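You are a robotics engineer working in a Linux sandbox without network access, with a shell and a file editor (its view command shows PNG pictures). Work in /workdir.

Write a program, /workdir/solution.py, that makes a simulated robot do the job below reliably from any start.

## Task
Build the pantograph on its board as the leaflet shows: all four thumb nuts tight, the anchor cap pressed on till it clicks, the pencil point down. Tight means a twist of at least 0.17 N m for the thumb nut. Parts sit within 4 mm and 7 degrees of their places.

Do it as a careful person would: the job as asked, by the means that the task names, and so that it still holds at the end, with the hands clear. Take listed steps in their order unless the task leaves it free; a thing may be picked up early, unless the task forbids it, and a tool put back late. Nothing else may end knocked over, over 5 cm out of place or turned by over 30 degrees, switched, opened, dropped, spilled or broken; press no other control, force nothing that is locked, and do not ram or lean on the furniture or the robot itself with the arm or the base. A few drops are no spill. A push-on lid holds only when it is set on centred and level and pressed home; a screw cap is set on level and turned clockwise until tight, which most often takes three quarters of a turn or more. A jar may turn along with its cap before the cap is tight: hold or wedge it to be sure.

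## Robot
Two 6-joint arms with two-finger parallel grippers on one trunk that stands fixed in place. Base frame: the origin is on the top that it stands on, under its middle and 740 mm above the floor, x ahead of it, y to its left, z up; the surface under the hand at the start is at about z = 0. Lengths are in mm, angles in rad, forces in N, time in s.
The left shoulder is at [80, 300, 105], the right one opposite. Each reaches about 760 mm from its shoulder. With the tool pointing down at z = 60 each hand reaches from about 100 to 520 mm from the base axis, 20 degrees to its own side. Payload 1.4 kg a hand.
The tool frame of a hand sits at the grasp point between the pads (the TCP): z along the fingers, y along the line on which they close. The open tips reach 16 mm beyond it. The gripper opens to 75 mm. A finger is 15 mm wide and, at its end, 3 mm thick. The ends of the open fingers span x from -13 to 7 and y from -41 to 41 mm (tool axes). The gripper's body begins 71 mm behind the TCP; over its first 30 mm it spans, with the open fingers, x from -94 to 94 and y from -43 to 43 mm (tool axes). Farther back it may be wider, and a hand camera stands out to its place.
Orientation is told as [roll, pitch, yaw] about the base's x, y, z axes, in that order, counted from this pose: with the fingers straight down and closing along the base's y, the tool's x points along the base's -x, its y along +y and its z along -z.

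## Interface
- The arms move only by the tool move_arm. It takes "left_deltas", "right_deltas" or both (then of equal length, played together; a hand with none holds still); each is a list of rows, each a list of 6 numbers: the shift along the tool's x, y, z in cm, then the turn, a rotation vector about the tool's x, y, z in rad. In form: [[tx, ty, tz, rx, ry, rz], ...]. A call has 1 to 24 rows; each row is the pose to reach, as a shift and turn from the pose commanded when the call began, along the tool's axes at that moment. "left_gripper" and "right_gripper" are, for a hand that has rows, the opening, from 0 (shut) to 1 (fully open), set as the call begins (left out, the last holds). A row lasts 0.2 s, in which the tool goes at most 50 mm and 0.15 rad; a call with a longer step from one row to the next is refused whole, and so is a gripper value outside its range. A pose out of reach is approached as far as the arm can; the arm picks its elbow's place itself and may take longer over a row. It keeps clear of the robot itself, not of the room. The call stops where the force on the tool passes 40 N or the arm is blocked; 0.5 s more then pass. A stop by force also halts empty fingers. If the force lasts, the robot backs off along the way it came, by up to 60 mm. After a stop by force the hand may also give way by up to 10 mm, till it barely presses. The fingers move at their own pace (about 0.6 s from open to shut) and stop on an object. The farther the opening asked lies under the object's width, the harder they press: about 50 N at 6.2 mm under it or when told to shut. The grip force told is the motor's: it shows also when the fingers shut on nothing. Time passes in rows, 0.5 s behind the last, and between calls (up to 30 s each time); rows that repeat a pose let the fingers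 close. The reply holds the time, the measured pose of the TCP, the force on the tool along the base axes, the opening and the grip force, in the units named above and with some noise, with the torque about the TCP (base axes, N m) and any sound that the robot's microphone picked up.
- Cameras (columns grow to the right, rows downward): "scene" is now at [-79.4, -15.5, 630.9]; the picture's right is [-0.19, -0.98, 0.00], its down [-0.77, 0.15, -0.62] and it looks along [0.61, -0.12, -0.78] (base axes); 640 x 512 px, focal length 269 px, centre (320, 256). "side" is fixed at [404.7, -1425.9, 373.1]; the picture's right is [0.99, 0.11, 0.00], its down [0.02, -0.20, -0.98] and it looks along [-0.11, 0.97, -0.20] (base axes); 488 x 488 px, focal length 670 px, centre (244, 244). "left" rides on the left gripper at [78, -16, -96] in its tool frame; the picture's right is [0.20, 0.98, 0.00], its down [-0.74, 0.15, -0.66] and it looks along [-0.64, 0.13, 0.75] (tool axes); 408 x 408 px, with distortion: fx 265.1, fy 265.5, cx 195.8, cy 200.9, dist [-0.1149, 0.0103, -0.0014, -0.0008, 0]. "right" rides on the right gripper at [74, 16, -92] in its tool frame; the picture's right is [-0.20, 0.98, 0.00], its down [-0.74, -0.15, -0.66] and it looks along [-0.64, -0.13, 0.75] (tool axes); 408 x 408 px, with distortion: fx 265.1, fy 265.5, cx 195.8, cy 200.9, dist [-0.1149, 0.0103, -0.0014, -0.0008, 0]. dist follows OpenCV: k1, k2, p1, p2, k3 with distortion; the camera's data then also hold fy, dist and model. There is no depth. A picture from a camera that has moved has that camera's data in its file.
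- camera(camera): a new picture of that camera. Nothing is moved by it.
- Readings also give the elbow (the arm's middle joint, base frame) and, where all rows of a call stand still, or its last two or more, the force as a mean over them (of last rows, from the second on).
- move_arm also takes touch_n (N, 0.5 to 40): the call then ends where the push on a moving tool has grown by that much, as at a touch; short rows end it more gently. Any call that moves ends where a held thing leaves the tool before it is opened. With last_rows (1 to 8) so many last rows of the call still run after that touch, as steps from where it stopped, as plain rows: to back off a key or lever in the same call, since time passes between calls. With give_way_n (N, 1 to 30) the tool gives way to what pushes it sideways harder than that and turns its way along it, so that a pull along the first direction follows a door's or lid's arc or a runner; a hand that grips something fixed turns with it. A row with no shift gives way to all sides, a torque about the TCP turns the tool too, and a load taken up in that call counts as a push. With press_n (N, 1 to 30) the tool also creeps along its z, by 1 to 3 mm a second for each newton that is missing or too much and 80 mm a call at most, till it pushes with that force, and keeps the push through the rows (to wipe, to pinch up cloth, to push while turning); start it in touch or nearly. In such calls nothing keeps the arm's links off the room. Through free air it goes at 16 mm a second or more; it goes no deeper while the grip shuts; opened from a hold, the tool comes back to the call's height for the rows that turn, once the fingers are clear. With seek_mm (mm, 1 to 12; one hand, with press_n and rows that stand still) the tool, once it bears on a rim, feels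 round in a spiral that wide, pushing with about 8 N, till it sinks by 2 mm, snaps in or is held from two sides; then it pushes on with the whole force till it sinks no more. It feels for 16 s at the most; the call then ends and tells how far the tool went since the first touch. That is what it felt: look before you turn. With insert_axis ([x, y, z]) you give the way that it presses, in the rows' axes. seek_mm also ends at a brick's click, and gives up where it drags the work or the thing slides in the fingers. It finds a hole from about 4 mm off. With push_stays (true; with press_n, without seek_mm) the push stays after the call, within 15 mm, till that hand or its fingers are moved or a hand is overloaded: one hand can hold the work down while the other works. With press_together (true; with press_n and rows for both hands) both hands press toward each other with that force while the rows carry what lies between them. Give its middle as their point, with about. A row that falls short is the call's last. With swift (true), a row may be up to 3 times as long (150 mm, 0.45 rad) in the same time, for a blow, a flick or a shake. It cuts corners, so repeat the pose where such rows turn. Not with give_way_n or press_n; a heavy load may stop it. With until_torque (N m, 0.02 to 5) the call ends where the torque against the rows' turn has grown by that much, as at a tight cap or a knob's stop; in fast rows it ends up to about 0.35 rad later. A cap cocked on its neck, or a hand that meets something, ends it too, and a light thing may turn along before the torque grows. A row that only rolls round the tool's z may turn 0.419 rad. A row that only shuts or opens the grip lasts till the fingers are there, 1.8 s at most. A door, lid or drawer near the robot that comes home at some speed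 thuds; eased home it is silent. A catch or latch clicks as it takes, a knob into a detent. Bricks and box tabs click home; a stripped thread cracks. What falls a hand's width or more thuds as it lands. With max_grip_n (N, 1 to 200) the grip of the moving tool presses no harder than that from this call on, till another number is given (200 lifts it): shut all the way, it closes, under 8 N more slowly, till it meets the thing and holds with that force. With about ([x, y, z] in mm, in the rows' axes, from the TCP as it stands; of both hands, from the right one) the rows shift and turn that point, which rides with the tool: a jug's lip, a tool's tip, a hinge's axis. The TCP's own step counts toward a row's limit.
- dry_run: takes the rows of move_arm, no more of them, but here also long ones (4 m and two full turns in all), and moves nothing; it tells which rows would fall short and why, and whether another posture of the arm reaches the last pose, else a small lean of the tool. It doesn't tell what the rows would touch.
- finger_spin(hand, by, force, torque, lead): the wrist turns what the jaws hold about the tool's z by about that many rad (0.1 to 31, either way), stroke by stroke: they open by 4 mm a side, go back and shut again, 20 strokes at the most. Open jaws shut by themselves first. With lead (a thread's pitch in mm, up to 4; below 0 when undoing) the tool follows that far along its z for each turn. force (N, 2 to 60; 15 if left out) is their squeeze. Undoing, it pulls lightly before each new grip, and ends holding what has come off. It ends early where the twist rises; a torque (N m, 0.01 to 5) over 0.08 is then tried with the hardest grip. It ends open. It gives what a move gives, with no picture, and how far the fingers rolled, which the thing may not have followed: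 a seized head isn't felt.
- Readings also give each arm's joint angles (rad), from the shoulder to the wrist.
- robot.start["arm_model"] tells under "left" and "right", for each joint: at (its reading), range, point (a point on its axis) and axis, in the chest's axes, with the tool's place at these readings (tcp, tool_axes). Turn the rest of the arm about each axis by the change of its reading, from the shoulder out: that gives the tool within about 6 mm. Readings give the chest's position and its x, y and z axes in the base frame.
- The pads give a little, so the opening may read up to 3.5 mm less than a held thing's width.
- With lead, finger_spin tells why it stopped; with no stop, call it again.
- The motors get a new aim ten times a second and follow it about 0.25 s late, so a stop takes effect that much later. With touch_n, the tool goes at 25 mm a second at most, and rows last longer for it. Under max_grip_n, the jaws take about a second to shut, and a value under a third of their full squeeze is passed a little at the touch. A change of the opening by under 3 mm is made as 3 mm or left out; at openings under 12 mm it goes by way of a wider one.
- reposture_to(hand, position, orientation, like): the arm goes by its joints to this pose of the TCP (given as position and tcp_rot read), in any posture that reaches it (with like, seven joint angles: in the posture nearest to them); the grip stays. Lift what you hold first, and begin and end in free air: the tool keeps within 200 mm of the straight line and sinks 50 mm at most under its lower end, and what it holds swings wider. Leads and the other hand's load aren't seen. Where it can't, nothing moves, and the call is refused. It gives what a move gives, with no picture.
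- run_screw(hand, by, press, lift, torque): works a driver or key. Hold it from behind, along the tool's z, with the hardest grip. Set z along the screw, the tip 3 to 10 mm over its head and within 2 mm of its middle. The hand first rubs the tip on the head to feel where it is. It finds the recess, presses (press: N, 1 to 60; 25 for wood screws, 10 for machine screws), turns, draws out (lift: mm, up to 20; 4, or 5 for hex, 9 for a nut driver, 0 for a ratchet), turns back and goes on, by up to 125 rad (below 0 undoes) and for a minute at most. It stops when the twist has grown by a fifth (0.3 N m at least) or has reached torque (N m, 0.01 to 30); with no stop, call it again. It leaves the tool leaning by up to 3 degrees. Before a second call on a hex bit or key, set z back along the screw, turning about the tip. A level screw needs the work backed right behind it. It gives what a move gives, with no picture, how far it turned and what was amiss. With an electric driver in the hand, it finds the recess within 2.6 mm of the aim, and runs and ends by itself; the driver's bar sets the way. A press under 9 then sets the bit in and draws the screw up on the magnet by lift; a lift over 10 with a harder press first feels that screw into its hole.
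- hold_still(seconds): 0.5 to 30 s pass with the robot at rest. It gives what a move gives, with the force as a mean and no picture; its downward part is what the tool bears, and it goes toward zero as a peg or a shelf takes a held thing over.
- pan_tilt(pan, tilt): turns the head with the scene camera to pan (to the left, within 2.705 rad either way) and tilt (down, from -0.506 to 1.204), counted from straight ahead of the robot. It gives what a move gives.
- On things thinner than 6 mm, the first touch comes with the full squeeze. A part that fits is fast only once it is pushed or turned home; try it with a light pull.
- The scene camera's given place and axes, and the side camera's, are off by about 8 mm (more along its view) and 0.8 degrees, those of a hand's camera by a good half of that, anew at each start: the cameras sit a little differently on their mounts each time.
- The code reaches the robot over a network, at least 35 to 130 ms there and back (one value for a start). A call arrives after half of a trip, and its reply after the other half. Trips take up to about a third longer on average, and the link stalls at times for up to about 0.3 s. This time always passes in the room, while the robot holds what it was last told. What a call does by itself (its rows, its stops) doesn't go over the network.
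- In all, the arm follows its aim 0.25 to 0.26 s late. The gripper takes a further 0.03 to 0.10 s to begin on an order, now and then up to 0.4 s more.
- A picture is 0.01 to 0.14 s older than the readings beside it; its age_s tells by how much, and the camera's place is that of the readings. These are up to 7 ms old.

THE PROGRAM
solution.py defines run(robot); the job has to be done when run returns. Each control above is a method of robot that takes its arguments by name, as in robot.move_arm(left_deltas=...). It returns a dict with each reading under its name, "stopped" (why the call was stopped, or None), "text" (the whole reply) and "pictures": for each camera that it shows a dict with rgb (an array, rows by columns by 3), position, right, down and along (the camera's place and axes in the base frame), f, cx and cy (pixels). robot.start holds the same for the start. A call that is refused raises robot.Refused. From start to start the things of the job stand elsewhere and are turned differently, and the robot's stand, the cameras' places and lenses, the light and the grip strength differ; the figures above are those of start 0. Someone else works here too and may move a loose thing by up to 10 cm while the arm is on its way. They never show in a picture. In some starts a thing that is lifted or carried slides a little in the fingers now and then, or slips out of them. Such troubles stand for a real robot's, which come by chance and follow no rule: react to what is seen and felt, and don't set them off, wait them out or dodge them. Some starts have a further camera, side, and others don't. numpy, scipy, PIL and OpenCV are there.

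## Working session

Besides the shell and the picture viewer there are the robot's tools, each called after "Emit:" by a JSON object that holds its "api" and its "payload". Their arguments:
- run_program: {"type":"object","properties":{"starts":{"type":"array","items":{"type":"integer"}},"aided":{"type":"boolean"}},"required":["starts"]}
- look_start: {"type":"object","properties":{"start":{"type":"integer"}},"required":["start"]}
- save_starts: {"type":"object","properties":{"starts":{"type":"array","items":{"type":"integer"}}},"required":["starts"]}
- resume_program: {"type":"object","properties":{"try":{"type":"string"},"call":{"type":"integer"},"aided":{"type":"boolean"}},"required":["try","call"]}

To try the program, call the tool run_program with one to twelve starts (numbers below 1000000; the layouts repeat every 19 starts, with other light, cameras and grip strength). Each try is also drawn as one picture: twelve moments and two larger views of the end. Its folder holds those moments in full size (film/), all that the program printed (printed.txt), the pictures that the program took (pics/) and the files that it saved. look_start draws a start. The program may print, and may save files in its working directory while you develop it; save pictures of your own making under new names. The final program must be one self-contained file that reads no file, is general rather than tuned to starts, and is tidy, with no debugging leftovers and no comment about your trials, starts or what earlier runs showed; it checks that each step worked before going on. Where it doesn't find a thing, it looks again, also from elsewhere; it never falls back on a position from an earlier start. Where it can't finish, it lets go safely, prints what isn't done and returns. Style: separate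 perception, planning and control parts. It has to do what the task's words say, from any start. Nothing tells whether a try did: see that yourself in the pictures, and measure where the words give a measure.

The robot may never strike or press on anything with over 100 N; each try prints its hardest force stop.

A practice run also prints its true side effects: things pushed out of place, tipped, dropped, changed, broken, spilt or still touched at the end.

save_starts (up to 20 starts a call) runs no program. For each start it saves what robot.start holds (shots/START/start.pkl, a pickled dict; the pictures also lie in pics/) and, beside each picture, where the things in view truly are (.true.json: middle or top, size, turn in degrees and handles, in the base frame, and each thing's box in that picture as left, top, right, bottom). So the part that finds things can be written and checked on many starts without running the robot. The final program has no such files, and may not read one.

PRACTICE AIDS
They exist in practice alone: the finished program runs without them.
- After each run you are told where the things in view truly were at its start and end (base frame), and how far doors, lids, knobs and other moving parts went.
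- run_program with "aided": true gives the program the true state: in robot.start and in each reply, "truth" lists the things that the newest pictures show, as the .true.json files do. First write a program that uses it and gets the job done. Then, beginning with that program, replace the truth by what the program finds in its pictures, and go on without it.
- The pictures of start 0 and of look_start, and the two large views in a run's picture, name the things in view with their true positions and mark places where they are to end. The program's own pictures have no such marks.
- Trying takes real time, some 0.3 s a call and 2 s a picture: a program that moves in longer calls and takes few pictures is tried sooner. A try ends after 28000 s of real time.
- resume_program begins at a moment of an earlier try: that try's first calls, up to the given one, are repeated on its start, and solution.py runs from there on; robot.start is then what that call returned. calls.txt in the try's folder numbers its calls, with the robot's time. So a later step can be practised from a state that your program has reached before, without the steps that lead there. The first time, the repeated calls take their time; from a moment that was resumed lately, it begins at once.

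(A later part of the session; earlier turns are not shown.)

```bash
cd /workdir && cat src/f_bench.py src/g_planning.py
```

```text
# ======================================================================================================
# Perception: keeping track of the things on the table
# ======================================================================================================

PART_NAMES = ('pencil', 'socket bar', 'plain long bar', *['short bar'] * 2, 'tracer pivot', *['black pivot'] * 3,
              *['thumb nut'] * 4, 'anchor cap')
FACING_ROBOT = np.arange(-130, -49, 4) * DEG


class Bench:
    """The robot's two hands and all that it knows of the table. seated holds the parts that are built in."""

    def __init__(self, robot):
        self.robot, self.world = robot, World()
        add = self.world.add
        self.hands = [Hand(robot, self.world, name) for name in HANDS]
        self.head = add('head', [], None, np.eye(4))
        self.head_camera = add('camera', [], self.head, np.eye(4), spread(5, 5, 8, 0.008, 0.008, 0.008))
        self.stand, self.leaflet = add('stand', stand_solids(), None, np.eye(4)), add('leaflet', leaflet_solids())
        self.board = add('pantograph board', board_solids())
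        self.rack, self.tray = add('bar board', rack_solids()), add('pivot board', tray_solids())
        self.boards = [self.board, self.rack, self.tray]
        self.parts = [add(name, KINDS[name].solids) for name in PART_NAMES]
        self.seated, self.view = [], None

    def pose(self, body):
        return self.world.pose(body)

    def middle(self, part):
        return carry(self.pose(part), part.kind.middle)

    def loose(self):
        return [part for part in self.parts if part not in self.seated and all(part is not hand.held for hand in self.hands)]

    def forget(self, body):
        self.world.put(body, None, None, np.zeros((6, 6)))

    def unsettle(self, body, distance, angle):
        self.world.doubt(body, sliding(self.pose(body), distance, angle))

    def lay(self, part, pose, covariance):
        """Starts the estimate of a loose part, counted from the board that it lies on, if any."""
        under = [board for board in self.boards
                 if (np.abs(place_of(inverse(self.pose(board)) @ pose)) < board.solids[0].vertices.max(0))[:2].all()]
        parent = under[0] if under else None
        self.world.put(part, parent, inverse(self.pose(parent)) @ pose, covariance)

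    def gripped(self, hand, part, grip):
        """The part is now between the jaws, which have centred it and laid their faces against it."""
        world = self.world
        world.hand_over(part, hand.model)
        hand.held = part
        say('in hand', twist_of(part.pose @ grip) * [1, 1, 1, 1e3, 1e3, 1e3])  # DEV
        axes = adjoint(grip @ shift(0, 0, 8))
        world.doubt(part, axes @ spread(0.4, 2, 0.3, 0.04, 0.01, 0.04) @ axes.T)
        trust = np.diag([0, 1 / 0.2 ** 2, 0, 1 / 0.006 ** 2, 0, part.kind.is_bar / 0.006 ** 2])
        back = np.linalg.inv(axes)
        world.fuse(hand.model, part, inverse(grip), back.T @ trust @ back, np.zeros((6, 6)))

    # Measuring things that are about where they are thought to be

    def fit(self, body, extra=0.0, whole=False):
        """Fits a body to the newest view; extra is more doubt about its pose."""
        pose, matrix = self.world.between(self.view.camera, body)
        covariance = matrix @ self.world.covariance @ matrix.T + extra
        fit = track(self.view, body, pose, covariance, whole)
        log_fit(self.view, body, pose, covariance, fit)  # DEV
        return fit

    def measure(self, body, extra=None):
        """Takes a good fit into the estimate. Where the body is not where it should be, tries with extra doubt."""
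        fit, camera = self.fit(body), self.view.camera
        if extra is not None and fit.expected > 12 and fit.quality < 0.7:
            first, second = self.fit(body, whole=True), self.fit(body, extra, whole=True)
            if second.good and second.quality > first.quality + 0.2 and second.support > first.support + 6:
                say('MOVED', body.name, twist_of(inverse(first.pose) @ second.pose) * [1, 1, 1, 1e3, 1e3, 1e3])  # DEV
                self.world.doubt(body, extra)
                self.world.fuse(camera, body, second.seen, second.information, spread(*[0.5] * 3, *[0.003] * 3))
                fit = self.fit(body)
        if fit.good:
            floor = spread(*[0.05] * 3, *[2e-4] * 3) if body in self.boards else spread(*[0.2] * 3, *[0.005] * 3)
            self.world.fuse(camera, body, fit.seen, fit.information, floor)
        return fit

    def look(self, hand, part=None, extra=None):
        """Takes a picture with the hand's camera, measures the boards and what is built, and gives the part's fit."""
        view = self.view = View(self.world, hand.camera, self.robot.camera(camera=hand.name)['pictures'][hand.name])
        if hand.held is None and hand.width > 12 and hand.finger_looks < 6:
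            hand.finger_looks += 1
            for finger in hand.fingers:
                self.measure(finger)
            view.mask_fingers()

        def distance(body):
            return np.linalg.norm(place_of(view.pose_of(body)))

        for board in sorted(self.boards, key=distance):
            if distance(board) < 420:
                self.measure(board, sliding(self.pose(board), 6, 0.04))
        for other in self.seated:
            if other is not part and distance(other) < 240:
                self.measure(other)
        fit = part and self.measure(part, extra)
        log_look(self, hand)  # DEV
        return fit

    # Finding things

    def survey(self, pan=0.0):
        """Takes a picture from the head, and finds in it the boards and parts that are not where they were."""
        self.robot.pan_tilt(pan=pan, tilt=1.0)
        picture = self.robot.camera(camera='scene')['pictures']['scene']
        self.head.pose = camera_pose(picture)
        self.view = View(self.world, self.head_camera, picture)
        self.find_boards()
        if all(board.known for board in self.boards):
            self.find_parts()
        log_look(self, None)  # DEV

    def find_boards(self):
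        view, lost = self.view, [board for board in self.boards if not (board.known and self.measure(board).good)]
        if not lost:
            return
        colours = Colours(view)
        walnut, pine = ([pose @ shift(0, 0, -BOARD_TOP) for score, pose in
                         sightings(view, colours.evidence(*woods), board.solids[0].vertices, BOARD_TOP, FACING_ROBOT, 6, count)
                         if score > 0.25]
                        for board, woods, count in ((self.board, ['walnut'], 1), (self.rack, ['pine', 'beech'], 2)))
        if self.rack.known:
            pine.sort(key=lambda pose: apart(place_of(pose), place_of(self.rack.pose)))
        else:
            beech, back = colours.evidence('beech'), inverse(self.pose(view.camera))
            pine.sort(key=lambda pose: -beech[view.silhouette([(self.rack.solids[0], back @ pose)], 0)].mean())
        for board, pose in [*zip([self.board], walnut), *zip([self.rack, self.tray], pine if len(pine) == 2 else [])]:
            if board in lost:
                self.world.put(board, None, pose, sliding(pose, 7, 0.04))
                self.measure(board)
        if self.board.known and not self.leaflet.known:
            pose = self.board.pose @ shift(0, 145, 0)
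            self.world.put(self.leaflet, None, pose, spread(40, 20, 0.1, 1e-3, 1e-3, 0.06))
            fit = max((self.fit(self.leaflet) for _ in range(4)), key=lambda fit: fit.support)
            self.leaflet.pose = self.pose(view.camera) @ fit.pose if fit.quality > 0.3 else pose

    def find_parts(self):
        colours, loose = Colours(self.view), self.loose()
        terrain = Terrain(self.world, loose)
        for part in loose:
            if part.known and likeness(self.view, colours.unexplained(part), part, self.view.pose_of(part)) < 0.1:
                self.forget(part)
        for part in loose:
            if not part.known:
                evidence, back = colours.unexplained(part), inverse(self.pose(self.view.camera))
                ways = [(likeness(self.view, evidence, part, back @ pose), pose)
                        for _, sighting in part_sightings(self.view, evidence, part, 3 if part.kind.is_bar else 1)
                        for pose, steady in self.ways_to_lie(terrain, part, sighting)
                        if steady and abs(tilt_of(pose) - part.kind.rests[0] * DEG) < 0.1]
                ways += [(likeness(self.view, evidence, part, back @ pose) * 3, pose) for pose in self.in_tube(part)]
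                score, pose = max(ways, key=lambda way: np.nan_to_num(way[0]), default=(0, None))
                say('found', part.name, '%.2f' % score, pose is not None and (place_of(pose), tilt_of(pose) / DEG))  # DEV
                if score > 0.15:
                    self.lay(part, pose, sliding(pose, 4, 0.05))

    def shows(self, part):
        """Whether the newest view has the part's colours where the part should be."""
        return likeness(self.view, Colours(self.view).unexplained(part), part, self.view.pose_of(part)) > 0.3

    def in_tube(self, part):
        return [self.pose(self.tray) @ shift(*TUBE_SITE, TUBE_FLOOR)] if part.name == 'pencil' else []

    def ways_to_lie(self, terrain, part, sighting):
        eye = place_of(self.pose(self.view.camera))
        return [(pose, steady) for attitude, steady in attitudes(part.kind, yaw_of(sighting))
                for pose in resting_poses(terrain, part.kind, eye, sighting, attitude)]

    def sight(self, part, place):
        """Where the newest view shows something like the part, as near to a place as may be."""
        found = part_sightings(self.view, Colours(self.view).unexplained(part), part, 4)
        return max(found, key=lambda pair: pair[0] - apart(place_of(pair[1]), place) / 80, default=(0, None))[1]

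    def guesses(self, part, sighting):
        """The ways that the part may lie at a sighting."""
        near = min(self.boards, key=lambda board: apart(place_of(board.pose), place_of(sighting)))
        ways = self.ways_to_lie(Terrain(self.world, self.loose()), part, sighting)
        ways += [(pose, False) for pose in self.in_tube(part) if apart(place_of(pose), place_of(sighting)) < 70]
        self.lay(part, sighting, sliding(sighting, 4, 0.05))
        return [Guess(self.world, part, near, pose, steady) for pose, steady in ways]

    def weed(self, guesses, count):
        """Tests guesses against the newest view and keeps the best."""
        evidence = Colours(self.view).unexplained(guesses[0].part) if guesses else None
        return sorted((guess for guess in guesses if guess.test(self.view, evidence)), key=lambda guess: -guess.score)[:count]

    def adopt(self, guess):
        """Takes a guess for the truth; another part that was thought to be there is not."""
        part, pose = guess.part, self.pose(guess.near) @ guess.settled()
        self.lay(part, pose, guess.doubt(pose))
        self.measure(part)
        for other in self.loose():
            if other is not part and other.known and apart(self.middle(other), self.middle(part)) < 17:
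                self.forget(other)


# ======================================================================================================
# Planning: keeping clear
# ======================================================================================================

OPEN_WIDTH, TIP = 75.0, 16.0
PLAY_TO_GRIP = 14.0
WORK_MARGIN = 0.04
STEEPEST = 58 * DEG
HOUSING_SKIN = skin_of(housing_solids(), 12)
HOUSING_EDGES = np.vstack([solid.edges[:, 0] for solid in housing_solids()])
FINGER_SKIN = np.vstack([skin_of([solid], step) for solid, step in zip(finger_solids(1), (4, 6, 10))])
FINGER_SKIN[FINGER_SKIN[:, 2] > 0, 2] *= TIP / FINGER[0, 0, 2]


class Setback(Exception):
    """A step went otherwise than planned."""


def gripper_points(*widths):
    return np.vstack([(FINGER_SKIN + Y * width / 2) * [1, side, 1] for width in widths for side in (1, -1)] + [HOUSING_SKIN])


def strain(hand, tools, headroom=0.0):
    """How awkward it is for the arm to work at poses and up to headroom over them; infinite where it cannot."""
    low, high = (hand.model.joints_roughly(shift(0, 0, up) @ tools) for up in (0, headroom))
    margin, tilt = np.minimum(joint_margin(low), joint_margin(high)), np.arccos(np.clip(-tools[:, 2, 2], -1, 1))
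    housing, wrist = (apart(np.einsum('nij,kj->nki', tools[:, :3, :3], points) + tools[:, None, :3, 3], arm_base(hand.name)).min(1)
                      for points in (HOUSING_EDGES, [np.array(LINKS[5])]))
    cost = (0.1 / np.clip(margin, WORK_MARGIN, 0.3) + 0.15 * low[:, 5] ** 2 + 4 * np.maximum(low[:, 1] - 0.8, 0)
            + 2.5 * tilt + 15 * np.maximum(tilt - 32 * DEG, 0))
    return np.where((margin > WORK_MARGIN) & (tilt < STEEPEST) & (housing > 82) & (wrist > 145), cost, np.inf)


def route(hand, goal, width):
    """Joint readings for a way to the goal: straight up, across at the lowest clear height, straight down."""
    terrain, start = Terrain(hand.world), hand.tool
    points = gripper_points(hand.width, width)
    if hand.held:
        points = np.vstack([points, carry(hand.held.pose, hand.held.kind.skin)])
    best = -np.inf, None
    for height in np.arange(min(start[2, 3], goal[2, 3]), 230, 12):
        over_start, over_goal = (shift(0, 0, max(height - pose[2, 3], 0)) @ pose for pose in (start, goal))
        try:
            up, down = hand.line(over_start), hand.line(over_goal, goal)[::-1] + hand.line(goal, goal)
        except Setback:
            continue
        swing = np.abs(up[-1] - down[0]).max()
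        tools = np.array([hand.model.tool(joints) for joints in np.linspace(up[-1], down[0], int(swing / 0.025) + 2)])
        gap = terrain.gap(tools, points, 18).min()
        if gap >= min(18, 8 + 0.15 * np.linalg.norm(place_of(goal) - place_of(start)) + 20 * swing):
            return up, down
        best = max(best, (gap, (up, down)), key=lambda pair: pair[0])
    if best[0] < 4:
        raise Setback(f'no clear way for the {hand.name} hand')
    return best[1]


def viewpoints(bench, place, distance, hands):
    """A hand, and two poses of its tool from which its camera sees a place from different sides."""
    terrain, yaws, best = Terrain(bench.world), np.arange(24) * 15 * DEG, (np.inf, None, None)
    for hand in hands:
        outward = unit(np.cross(place - arm_base(hand.name), Z))
        ways = [(lean * DEG, farther) for lean in (0, 10, 20, 32) for farther in (0, 25, 50)]
        tools = np.array([shift(*place) @ turn(outward * lean) @ turn(Z * yaw) @ DOWN @ shift(25, 0, -distance - farther)
                          for yaw in yaws for lean, farther in ways])
        clear = terrain.gap(shift(0, 0, -8) @ tools, gripper_points(OPEN_WIDTH), 18) >= 18
        costs = np.where(clear, strain(hand, tools), np.inf).reshape(len(yaws), -1) + [farther / 40 for _, farther in ways]
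        tools, costs = tools.reshape(len(yaws), -1, 4, 4)[range(len(yaws)), costs.argmin(1)], costs.min(1)
        pairs = costs + costs[:, None] + 6 * np.maximum(90 * DEG - np.abs(wrap(yaws - yaws[:, None])), 0) + hand.parked
        if pairs.min() < best[0]:
            pair = tools[list(np.unravel_index(pairs.argmin(), pairs.shape))]
            best = pairs.min(), hand, sorted(pair, key=lambda tool: abs(hand.model.joints_roughly(tool)[5] - hand.joints[5]))
    if best[1] is None:
        raise Setback('a place cannot be looked at')
    return best[1:]


# ======================================================================================================
# Planning: which hand takes a part, with which grip, and where it sets the part down in between
# ======================================================================================================

RELAY = 5.0
STOPS = [(x, y) for x in (105, 135) for y in (-90, -30, 30, 90)]


@functools.lru_cache(None)
def grips_of(kind):
    """The tool's poses in the part's axes with which it can be held, and what speaks against each."""
    grips = []
    if kind.is_bar:
        for (rank, x), depth, half, lean in itertools.product(enumerate(kind.zone), (6.0, 2.5), (0, np.pi)[:3 - kind.turns],
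                                                              np.arange(-30, 31, 10) * DEG):
            back = shift(0, 0, (depth - 7 * abs(np.sin(lean))) / np.cos(lean) - TIP)
            grips.append((shift(x, 0, BAR_THICKNESS / 2) @ turn(Z * half) @ turn(Y * lean) @ DOWN @ back,
                          0.3 * rank + 0.4 * (6 - depth)))
    else:
        low, high = kind.zone
        lying = carry(kind.lying(turn(Y * 90 * DEG)), kind.middle)[2]
        for lean in np.arange(-174, 181, 6) * DEG if high else np.arange(-90, 91, 6) * DEG:
            sin, cos = abs(np.sin(lean)), np.cos(lean)
            height = low + 6.5 * sin if cos > -0.01 else high - 6.5 * sin
            beyond = min(5 * sin, lying - 1.6 - 6.5 * abs(cos)) if sin > 0.7 else 4 * sin
            for azimuth in (0, 15, 30, 45) if kind.turns and sin < 0.51 else (0, 30) if kind.turns else (0,):
                grips.append((turn(Z * azimuth * DEG) @ shift(-np.sign(lean) * beyond, 0, height) @ turn(Y * lean) @ DOWN
                              @ shift(0, 0, -TIP), 0.0))
    return [np.array(column) for column in zip(*grips)]


def stances(hands, terrain, kind, grips, poses, headroom):
    """What it costs each hand to hold the part with each grip in each pose."""
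    tools, points = poses[None] @ grips[:, None], gripper_points(kind.width + PLAY_TO_GRIP)
    costs = np.full((len(hands), *tools.shape[:2]), np.inf)
    fair = (-tools[..., 2, 2] > np.cos(STEEPEST)) & (np.abs(tools[..., 2, 1]) < (0.3 if kind.is_bar or kind.turns else 0.14))
    costs[:, fair] = [strain(hand, tools[fair], headroom) for hand in hands]
    fair = np.isfinite(costs).any(0)
    if fair.any():
        touching, raised = terrain.gap(tools[fair], points, 1.5), terrain.gap(shift(0, 0, 7) @ tools[fair], points, 9)
        costs[:, fair] += np.where(touching > -0.5, 5 * np.maximum(1.2 - touching, 0) + 0.35 * (9 - raised), np.inf)
    return costs


def stops_for(terrain, kind):
    """Free places between the arms for the part. For each, the poses that it may be let go in, their cost, and the
    poses in which it then lies."""
    if kind.is_bar:
        ways = [turn(Z * yaw * DEG) for yaw in range(0, 360 // kind.turns, 15)]
    else:
        ways = [turn(Z * yaw * DEG) @ turn(Y * 90 * DEG) for yaw in range(0, 360, 45)] + [np.eye(4)] * (0 in kind.rests)
    slants = (0,) if kind.is_bar or 0 not in kind.rests else (0, 9, -9, 18, -18)
    for way in ways:
        poses = np.array([kind.lying(way @ equal @ turn(Y * slant * DEG)) for slant in slants for equal in kind.equals])
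        costs = np.repeat([0.4 * (slant / 9) ** 2 for slant in slants], len(kind.equals))
        free = [shift(*stop) for stop in STOPS if terrain.gap(shift(*stop, 19) @ poses[:1], kind.skin, 18)[0] >= 18]
        for place in free if kind.is_bar else [free[k] for k in RANDOM.permutation(len(free))[:3]]:
            yield place @ poses, costs, place @ poses[:len(kind.equals)]


def sweeps(costs):
    """For a round part's stances, through how many of its equal poses the hand can go on clockwise from each."""
    able = np.isfinite(costs)
    return np.cumprod([np.roll(able, step, -1) for step in range(able.shape[-1])], 0).sum(0) - 1


class Transfer:
    """A hand takes a part, seen in the pose source, with a grip and sets it down in the pose target."""

    def __init__(self, hand, grip, source, target, final):
        self.hand, self.grip, self.source, self.target, self.final = hand, grip, source, target, final


def plan_transfer(bench, part, seat, noise):
    """The first of the transfers that bring the part to its seat most easily; noise gives other ones a chance."""
    kind, hands, terrain = part.kind, bench.hands, Terrain(bench.world, [part])
    grips, against = grips_of(kind)
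    sources, seats = bench.pose(part) @ kind.equals, seat.pose(bench) @ kind.equals
    taking = stances(hands, terrain, kind, grips, sources, lift_for(part) - 8) + against[:, None]
    taking += noise * RANDOM.random(taking.shape[:2])[..., None] + noise * RANDOM.random(taking.shape)
    seating = stances(hands, terrain, kind, grips, seats, seat.entry + 7)
    seating += 8 * np.maximum(np.arccos(np.clip(-grips[:, 2, 2], -1, 1)) - 15 * DEG, 0)[:, None]
    if part.name == 'thumb nut':
        seating += np.where(sweeps(seating) >= 4, 14 / np.maximum(sweeps(seating), 1), np.inf)
    endings = [(seating, seats)]
    if (taking.min(-1) + seating.min(-1)).min() > RELAY + 3:
        stops = [(stances(hands, terrain, kind, grips, poses, 12) + costs + RELAY, poses,
                  stances(hands, terrain, kind, grips, lying, 12).min(-1) + against)
                 for poses, costs, lying in stops_for(terrain, kind)]
        for _ in range(3):
            onward = np.min([costs.min(-1) for costs, _ in endings], 0)
            endings[1:] = [(costs + (again + onward).min(), poses) for costs, poses, again in stops]
    costs, poses = min(endings, key=lambda ending: (taking.min(-1) + ending[0].min(-1)).min())
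    total = taking.min(-1) + costs.min(-1)
    if not np.isfinite(total.min()):
        raise Setback(f'no way to take the {part.name} to its place')
    hand, grip = np.unravel_index(total.argmin(), total.shape)
    say('PLAN', part.name, 'cost %.1f take %.1f' % (total.min(), taking[hand, grip].min()), 'direct %.1f' % (taking.min(-1) + seating.min(-1)).min(), hands[hand].name, 'final' if poses is seats else 'relay', 'grip', place_of(grips[grip]), 'lean %.0f' % (np.arctan2(-grips[grip][0, 2], -grips[grip][2, 2]) / DEG), 'q', *[hands[hand].model.joints_roughly(p @ grips[grip]) for p in (sources[taking[hand, grip].argmin()], poses[costs[hand, grip].argmin()])])  # DEV
    return Transfer(hands[hand], grips[grip], sources[taking[hand, grip].argmin()], poses[costs[hand, grip].argmin()],
                    poses is seats)


def lift_for(part):
    return TUBE_TOP + 5 if part.name == 'pencil' else 20.0


def plan_stop(bench, hand):
    """Where to set down what the hand holds."""
    kind, terrain = hand.held.kind, Terrain(bench.world)
    stops = [(stances([hand], terrain, kind, inverse(hand.held.pose)[None], poses, 12)[0, 0] + costs, poses)
             for poses, costs, _ in stops_for(terrain, kind)]
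    costs, poses = min(stops, key=lambda stop: stop[0].min(), default=(np.array([np.inf]), None))
    if not np.isfinite(costs.min()):
        raise Setback(f'no place to set the {hand.held.name} down')
    return poses[costs.argmin()]


def sweep_of(bench, hand):
    """How far the hand can turn the round part that it holds, clockwise from where it is."""
    part = hand.held
    poses = np.array([about(bench.middle(part), equal) @ bench.pose(part) for equal in part.kind.equals])
    costs = stances([hand], Terrain(bench.world), part.kind, inverse(part.pose)[None], shift(0, 0, 2) @ poses, 0)
    costs[..., 0] = 0
    return max(sweeps(costs)[0, 0, 0], 1) * 2 * np.pi / len(poses)


def plan_stroke(bench, nut, pose):
    """The hand that can turn the nut best, its tool's pose at the start of a stroke, and the stroke's angle."""
    kind = nut.kind
    grips = np.array([shift(0, 0, 1) @ grip for grip in grips_of(kind)[0] if -grip[2, 2] > np.cos(32 * DEG)])
    costs = stances(bench.hands, Terrain(bench.world, [nut]), kind, grips, pose @ kind.equals, 2)
    lengths = np.minimum(sweeps(costs), 13)
    parked = np.array([hand.parked for hand in bench.hands])[:, None, None]
    costs = np.where(lengths >= 2, 30 / np.maximum(lengths, 1) + costs.min(-1, keepdims=True) + 0.1 * costs + 0.5 * parked, np.inf)
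    if not np.isfinite(costs.min()):
        raise Setback('no hand can turn a nut')
    hand, grip, start = np.unravel_index(costs.argmin(), costs.shape)
    return bench.hands[hand], pose @ kind.equals[start] @ grips[grip], lengths[hand, grip, start] * 2 * np.pi / len(kind.equals)
```

```bash
cd /workdir && cat src/h_control.py src/j_job.py
```

```text
# ======================================================================================================
# Control: soft joints with friction
# ======================================================================================================

ROW_TIME, MOST_ROWS, ROW_SHIFT, ROW_TURN = 0.2, 24, 48.0, 0.145
FAST, STEADY, SLOW = 190.0, 60.0, 25.0
JOINT_LAG = np.array([0.06, 0.05, 0.05, 0.14, 0.14, 0.14])
STIFFNESS = np.array([80.0, 80.0, 80.0, 10.0, 10.0, 10.0])
PULSE_GAIN = np.array([0.2, 0.6, 0.47, 0.35, 0.37, 0.36])


def friction_band(joints):
    """How far the command has to lead each joint, upward and downward, to make it move."""
    out = 2.64 * np.sin(joints[1]) - 0.8
    middle, half = np.array([0, 0, -3, 0, 0, 0]), np.array([5, 18 + 4.5 * out, 18, 17, 15, 14])
    return (middle + half) * MRAD, (middle - half) * MRAD


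def pulse_for(joints, change):
    """How far one row has to swing out to leave each joint moved by a few mrad."""
    out = 2.64 * np.sin(joints[1]) - 0.8
    up, down = np.array([10, 28.5 + 8.6 * out, 23, 12, 20, 17]), -np.array([10, 37 + 10 * out, 27, 24, 27, 24])
    return np.where(np.abs(change) < 0.3 * MRAD, 0, np.where(change > 0, up, down) * MRAD + change / PULSE_GAIN)


class Hand:
    """One arm. Poses given to it are true ones; aim is what the motors were last told."""

    def __init__(self, robot, world, name):
        self.robot, self.world, self.name = robot, world, name
        start = robot.start
        self.model = world.add_arm(name, joints_for(name, read_pose(start, name)))
        mount = inverse(read_pose(start, name)) @ camera_pose(start['pictures'][name])
        self.camera = world.add('camera', [], self.model, mount, spread(3.7, 3.7, 4, 0.005, 0.005, 0.005))
        self.fingers = [world.add('finger', finger_solids(side), self.model, np.eye(4)) for side in (1, -1)]
        self.palm = world.add('palm', palm_solids(), self.model, np.eye(4))
        self.aim, self.held, self.parked, self.finger_looks = None, None, False, 0
        self.stiction = np.zeros((2, 6))
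        self.note(start)

    @property
    def joints(self):
        return self.model.joints

    @property
    def tool(self):
        return self.model.tool()

    def note(self, reply):
        self.reply, self.width = reply, reply[self.name + '_gripper_width']
        self.squeeze = reply[self.name + '_grasp_force']
        self.world.arm_moved(self.name, joints_for(self.name, read_pose(reply, self.name)))
        for finger, side in zip(self.fingers, (1, -1)):
            finger.pose = shift(0, side * self.width / 2, 0)

    def call(self, control, **arguments):
        try:
            self.note(control(**arguments))
        except self.robot.Refused as refusal:
            self.aim = None
            raise Setback(f'a move of the {self.name} arm was refused: {refusal}')

    def synchronise(self):
        """Tells the motors the pose that they read, so that the command is known again."""
        self.aim = self.joints.clip(JOINT_LOW + 0.01, JOINT_HIGH - 0.01)
        pose = forward(self.name, self.aim)[0]
        angles = Rotation.from_matrix((pose @ DOWN)[:3, :3]).as_euler('xyz')
        self.call(self.robot.reposture_to, hand=self.name, position=place_of(pose).tolist(), orientation=angles.tolist())

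    def send(self, aims, width=None, **options):
        """Plays joint commands, one a row; a step too long for a row takes several. True if a stop that was asked
        for has ended it."""
        if self.aim is None:
            self.synchronise()
        rows, last = [], self.aim
        for aim in np.clip(aims, JOINT_LOW + 0.004, JOINT_HIGH - 0.004):
            step = twist_of(inverse(forward(self.name, last)[0]) @ forward(self.name, aim)[0])
            count = int(max(np.linalg.norm(step[:3]) / ROW_SHIFT, np.linalg.norm(step[3:]) / ROW_TURN)) + 1
            rows += list(np.linspace(last, aim, count + (count > 1) + 1)[1:])
            last = aim
        if width is not None:
            options[self.name + '_gripper'] = float(np.clip(width / OPEN_WIDTH, 0, 1))
        for chunk in np.array_split(rows, -(-len(rows) // MOST_ROWS)):
            back = inverse(forward(self.name, self.aim)[0])
            deltas = [(twist_of(back @ forward(self.name, aim)[0]) * [0.1, 0.1, 0.1, 1, 1, 1]).tolist() for aim in chunk]
            before = self.joints.copy(), self.aim  # DEV
            self.call(self.robot.move_arm, **{self.name + '_deltas': deltas}, **options)
            self.aim = chunk[-1]
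            log_move(self, before, chunk)  # DEV
            stop = self.reply['stopped'] or ('out of reach' if 'as far as the arm can' in self.reply['text'] else None)
            if stop:
                self.aim = None
                if 'until_torque' in options and 'torque' in stop:
                    return True
                raise Setback(f'the {self.name} arm was stopped: {stop}')
        return False

    def leading(self, path):
        """The commands under which the joints follow a path in spite of their friction and lag."""
        path = np.array(path)
        steps = np.diff(np.vstack([self.joints, path]), axis=0)
        way = np.clip(np.cumsum(steps, 0) - np.cumsum(np.vstack([np.zeros((3, 6)), steps]), 0)[:-3], -1, 1)
        way = np.where(np.abs(path - self.joints).max(0) < 1.5 * MRAD, 0, np.clip(way / MRAD, -1, 1))
        up, down = np.array([friction_band(joints) for joints in path]).transpose(1, 0, 2)
        aims = path + np.where(way > 0, up, -down) * way
        aims[:-1] += JOINT_LAG / ROW_TIME * steps[1:]
        return list(aims)

    def follow(self, path, width=None):
        """Runs through joint readings, one a row, and rests at the last with no strain on the joints."""
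        aims = self.leading(path)
        self.send(aims + [aims[-1], path[-1]], width)

    def pace(self, waypoints, speed, start=None):
        """Joint readings row by row along straight lines in joint space, easing in and out."""
        points = np.array([self.joints if start is None else start] + list(waypoints))
        poses = [forward(self.name, joints)[0] for joints in points]
        costs = [max(np.linalg.norm(twist[:3]), 330 * np.linalg.norm(twist[3:]), 300 * np.abs(b - a).max(), 1e-6)
                 for twist, a, b in zip([twist_of(inverse(p) @ q) for p, q in zip(poses, poses[1:])], points, points[1:])]
        marks = np.r_[0, np.cumsum(costs)]
        count = int(marks[-1] / (speed * ROW_TIME)) + 1
        steps = np.r_[0.5, np.ones(count - 1), 0.5, 0.2] if speed > SLOW else np.ones(count)
        at = np.cumsum(steps) / steps.sum() * marks[-1]
        return np.array([np.interp(at, marks, column) for column in points.T]).T

    def line(self, goal, start=None):
        """Joint readings along the tool's straight way to a pose; it leans outward where it must."""
        start = self.tool if start is None else start
        twist = twist_of(inverse(start) @ goal)
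        count = int(max(np.linalg.norm(twist[:3]) / 12, np.linalg.norm(twist[3:]) / 0.1)) + 1
        way = [self.nearest(start @ pose_of(twist * k / count)) for k in range(1, count + 1)]
        if any(joints is None for joints in way):
            raise Setback(f'the {self.name} hand cannot reach')
        return way

    def nearest(self, tool, margin=0.02, most=50):
        """Joint readings for the tool's place, with the least outward lean that brings it within reach."""
        place = place_of(tool)
        axis = unit(np.cross(place - arm_base(self.name), Z))
        for lean in np.arange(0, most) * DEG:
            joints = self.model.joints_to_read(shift(*place) @ turn(axis * lean) @ shift(*-place) @ tool)
            if joint_margin(joints) >= margin:
                return joints
        return None

    def glide(self, goal, speed=SLOW, width=None):
        self.follow(self.pace(self.line(goal), speed), width)

    def error_at(self, goal, point, joints=None):
        """The twist from the tool to the goal at a point that rides with it, and how the joints change it."""
        joints = self.joints if joints is None else joints
        tool = self.model.tool(joints)
        here = carry(tool, point)
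        error = np.r_[carry(goal, point) - here, twist_of(goal @ inverse(tool))[3:]]
        return error, adjoint(shift(*-here)) @ forward(self.name, self.model.true_joints(joints))[1]

    def jog(self, change):
        """Moves the joints a little; small changes are made by a pulse whose size is learnt as it goes."""
        here = self.joints
        if np.abs(change).max() > 16 * MRAD:
            return self.follow([here + change / 2, here + change])
        way, pulse = (change < 0).astype(int), pulse_for(here, change)
        self.send([here, here + pulse + np.sign(pulse) * self.stiction[way, range(6)], here])
        short = np.sign(pulse) * (change - (self.joints - here)) / PULSE_GAIN
        self.stiction[way, range(6)] = (self.stiction[way, range(6)] + 0.5 * short.clip(-0.008, 0.008)).clip(-0.01, 0.025)

    def correct(self, error, rates, tolerance):
        """One jog toward less error, with the wrist alone where that is enough; False if none is needed."""
        if np.all(np.abs(error) < tolerance):
            return False
        room = np.array([np.minimum(JOINT_LOW + 0.025 - self.joints, 0), np.maximum(JOINT_HIGH - 0.025 - self.joints, 0)])
        for chosen in ([3], [4], [5], [3, 4], [3, 4, 5], [1, 3, 4, 5], [0, 3, 4, 5], [0, 1, 3, 4, 5], [0, 1, 2, 3, 4, 5]):
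            change = np.zeros(6)
            change[chosen] = lsq_linear(rates[:, chosen] / tolerance[:, None], error / tolerance, room[:, chosen], 'bvls').x
            if np.all(np.abs(error - rates @ change) < 0.7 * tolerance):
                break
        self.jog(change)
        return True

    def trim(self, goal, point, tolerance, tries=6):
        for _ in range(tries):
            if not self.correct(*self.error_at(goal, point), tolerance):
                return

    def sunk(self, depth, point):
        """The joint readings after the shoulder alone has lowered a point of the tool by this much."""
        joints, goal = self.joints.copy(), carry(self.tool, point)[2] - depth
        for _ in range(3):
            x, y, z = carry(self.model.tool(joints), point) - arm_base(self.name)
            joints[1] += (z + arm_base(self.name)[2] - goal) / (np.hypot(x, y) - LINKS[0][0])
        return joints

    def sink(self, depth, point, push=0.0, speed=12.0):
        """Lowers a point of the tool by the shoulder alone, while friction holds the other joints. If it is held up
        at the end of its way, it bears down with about push newtons."""
        count = int(abs(depth) / (speed * ROW_TIME)) + 1
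        lever = np.linalg.norm((carry(self.tool, point) - arm_base(self.name))[:2]) / 1000
        goal = self.sunk(depth, point) + np.eye(6)[1] * push * lever / STIFFNESS[1]
        aims = self.leading(np.linspace(self.joints, goal, count + 1)[1:])
        self.send(aims + aims[-1:])

    def press(self, point, forces):
        """Bears down at a point of the tool with each force in turn till something snaps in; tells whether it has."""
        start, rates, last = self.joints, self.error_at(self.tool, point)[1][2] / 1000, 0.0
        for force in forces:
            aims = [start - rates * share / STIFFNESS for share in np.linspace(last, force, 3)[1:]]
            self.send(aims + aims[-1:] * 2)
            last, heard = force, self.reply['text'].partition('heard')[2]
            say('press', force, self.reply[self.name + '_contact_force'], heard)  # DEV
            if 'snap' in heard or 'click' in heard:
                break
        self.send(list(np.linspace(self.aim, self.joints, 4)[1:]))
        return 'snap' in heard or 'click' in heard

    def arc(self, tool, centre, angle, step, sink=0.0):
        """Joint readings that take the tool from a pose round an upright axis, easing in, as far as the arm can go."""
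        count = min(int(abs(angle) / step) + 1, MOST_ROWS - 2)
        path = []
        for turned in np.cumsum(np.r_[0.5, np.ones(count - 1), 0.5]) * np.sign(angle) * min(step, abs(angle) / count):
            joints = self.model.joints_to_read(shift(0, 0, -sink * abs(turned)) @ about(centre, turn(Z * turned)) @ tool)
            if joint_margin(joints) < 0.02:
                break
            path.append(joints)

    def relax(self, width=None, rows=1, **options):
        self.send([self.joints] * rows, width, **options)

    def set_width(self, width, **options):
        self.send([self.joints if self.aim is None else self.aim] * 2, width, **options)


def camera_pose(picture):
    left, _, right = np.linalg.svd(np.array([picture['right'], picture['down'], picture['along']], float).T)
    pose = shift(*picture['position'])
    pose[:3, :3] = left @ right
    return pose


# ======================================================================================================
# The job: the leaflet's steps in their order
# ======================================================================================================

LOWER_LEVEL, UPPER_LEVEL = SEAT, SEAT + BAR_THICKNESS
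STUD_TOP = BOARD_TOP - POCKET_DEPTH + PIVOT_HEIGHT
ATTEMPTS = 6


class Seat:
    """Where a part belongs on the board, and the part once it is there. mouth is the height at which it begins to go
    in, and rest how far over its place it comes to rest unless it is forced. tolerance tells how well it has to be
    lined up and play how loosely it sits. guide is another seat with a point of its part, which this one follows."""

    def __init__(self, name, label, place, mouth, tolerance, play, rest=0.0, guide=None):
        self.name, self.label, self.place, self.entry = name, label, place, mouth - place[2, 3]
        self.tolerance, self.play, self.rest, self.guide = np.array(tolerance), spread(*play), rest, guide
        self.part, self.done = None, False

    def pose(self, bench):
        pose = bench.pose(bench.board) @ self.place
        if self.guide:
            seat, point = self.guide
            pose[:2, 3] = carry(bench.pose(seat.part), point)[:2]
        return pose


def leaflet_steps():
    def bar(name, first, second, level):
        (x, y), (dx, dy) = np.add(SITES[first], SITES[second]) / 2, np.subtract(SITES[second], SITES[first])
        return Seat(name, f'the {name} from the {first} to the {second} place', shift(x, y, level) @ turn(Z * np.arctan2(dy, dx)),
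                    STUD_TOP, (0.4, 0.4, 1.5, 0.012, 0.012, 0.005), (0.6, 0.6, 0.3, 0.01, 0.005, 0.006))

    pivots = {site: Seat('tracer pivot' if site == 'tracer' else 'black pivot', f'the pivot in the {site} pocket',
                         shift(*SITES[site], BOARD_TOP - POCKET_DEPTH), BOARD_TOP,
                         (0.35, 0.35, 1.5, 0.02, 0.02, 0.015), (0.4, 0.4, 0.2, 0.012, 0.012, 0.03)) for site in JOINT_SITES}
    bars = [bar('plain long bar', 'anchor', 'top', LOWER_LEVEL), bar('short bar', 'tracer', 'right', LOWER_LEVEL),
            bar('socket bar', 'top', 'pencil', UPPER_LEVEL), bar('short bar', 'left', 'tracer', UPPER_LEVEL)]
    exact = (0.35, 0.35, 1.5, 0.015, 0.015, 0.2)
    nuts = [Seat('thumb nut', f'the thumb nut on the {site} pivot', shift(*SITES[site], UPPER_LEVEL + BAR_THICKNESS), STUD_TOP,
                 exact, (0.6, 0.6, 1, 0.02, 0.02, 0), 6, (pivots[site], Z * PIVOT_HEIGHT)) for site in JOINT_SITES]
    cap = Seat('anchor cap', 'the anchor cap', shift(*SITES['anchor'], UPPER_LEVEL), ANCHOR_TOP, exact,
               (0.4, 0.4, 0.5, 0.02, 0.02, 0), 4)
    pencil = Seat('pencil', 'the pencil in its socket', shift(*SITES['pencil'], BOARD_TOP), UPPER_LEVEL + 22,
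                  (0.6, 0.6, 1.5, 0.015, 0.015, 0.2), (2, 2, 1.5, 0.05, 0.05, 0), 2, (bars[2], X * BAR_PITCH))
    return [*pivots.values(), *bars, *nuts, cap, pencil]


def prepare(bench):
    """Finds the things, and lets each hand learn its arm's errors over the board nearest to it."""
    for hand in bench.hands:
        hand.glide(shift(0, 0, max(150 - hand.tool[2, 3], 0)) @ hand.tool, STEADY)
    overview(bench)
    for hand in bench.hands:
        board = min(bench.boards, key=lambda board: apart(place_of(board.pose), arm_base(hand.name) + 250 * X))
        for _ in view_twice(bench, place_of(board.pose) + Z * BOARD_TOP, 115, [hand]):
            bench.look(hand)


def fetch(bench, seat, attempt):
    """Takes a part for the seat, setting it down on the way where it has to change hands or be turned over."""
    parts = sorted((part for part in bench.loose() if part.name == seat.name), key=lambda part: not part.known)
    part = parts[attempt // 2 % len(parts)]
    for _ in range(7):
        locate(bench, part)
        transfer = plan_transfer(bench, part, seat, min(attempt, 2))
        take(bench, part, transfer)
        if transfer.final:
            return transfer
        set_down(bench, transfer.hand, transfer.target)
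        checkpoint(bench)  # DEV
    raise Setback(f'the {part.name} could not be brought to its place')


def carry_out(bench, seat, attempt):
    if seat.part is None:
        transfer = fetch(bench, seat, attempt)
        hand, part = transfer.hand, transfer.hand.held
        insert(bench, hand, seat, transfer.target)
        if seat.name == 'thumb nut':
            twist(hand, bench.middle(part), sweep_of(bench, hand), 0.14, SNUG_TORQUE)
        if seat.name == 'anchor cap' and not hand.press(place_of(part.pose), np.arange(6, 37, 5)):
            raise Setback('the anchor cap has not clicked')
        leave_seated(bench, hand, seat, seat.rest if seat.name in ('thumb nut', 'pencil') else 0)
        checkpoint(bench)  # DEV
    if seat.name == 'thumb nut':
        tighten(bench, seat)
    seat.done = True


def recover(bench):
    """Gets the hands free and clear after a setback, with what they hold set down."""
    for hand in bench.hands:
        part = hand.held
        if part and not holds(hand, part.kind):
            hand.held = None
            bench.forget(part)
        try:
            if hand.held:
                hand.glide(shift(0, 0, 30) @ hand.tool)
                set_down(bench, hand, plan_stop(bench, hand))
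            elif not hand.parked:
                hand.relax(hand.width + PLAY_TO_GRIP if hand.squeeze > 5 else None, rows=2)
                hand.glide(hand.tool @ shift(0, 0, -30), STEADY)
        except Setback as setback:
            say('in recovery', setback)  # DEV
            continue


def work(bench, steps):
    """Goes through the steps in their order, and stops at one that fails again and again."""
    for seat in steps:
        for attempt in range(ATTEMPTS):
            if not seat.done:
                try:
                    carry_out(bench, seat, attempt)
                    tell('DONE', seat.label, attempt)  # DEV
                    checkpoint(bench)  # DEV
                except Setback as setback:
                    tell('SETBACK', seat.label, setback)  # DEV
                    recover(bench)
                    if attempt == ATTEMPTS - 1:
                        raise


def run(robot):
    robot = Counting(robot)  # DEV
    bench, steps = Bench(robot), leaflet_steps()
    bench.steps = steps  # DEV
    try:
        prepare(bench)
        checkpoint(bench)  # DEV
        work(bench, steps)
    except Setback as setback:
        print(f'Stopped: {setback}.')
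    for hand in bench.hands:
        park(hand)
    checkpoint(bench)  # DEV
    for seat in steps:
        if not seat.done:
            print(f'Not done: {seat.label}.')
```

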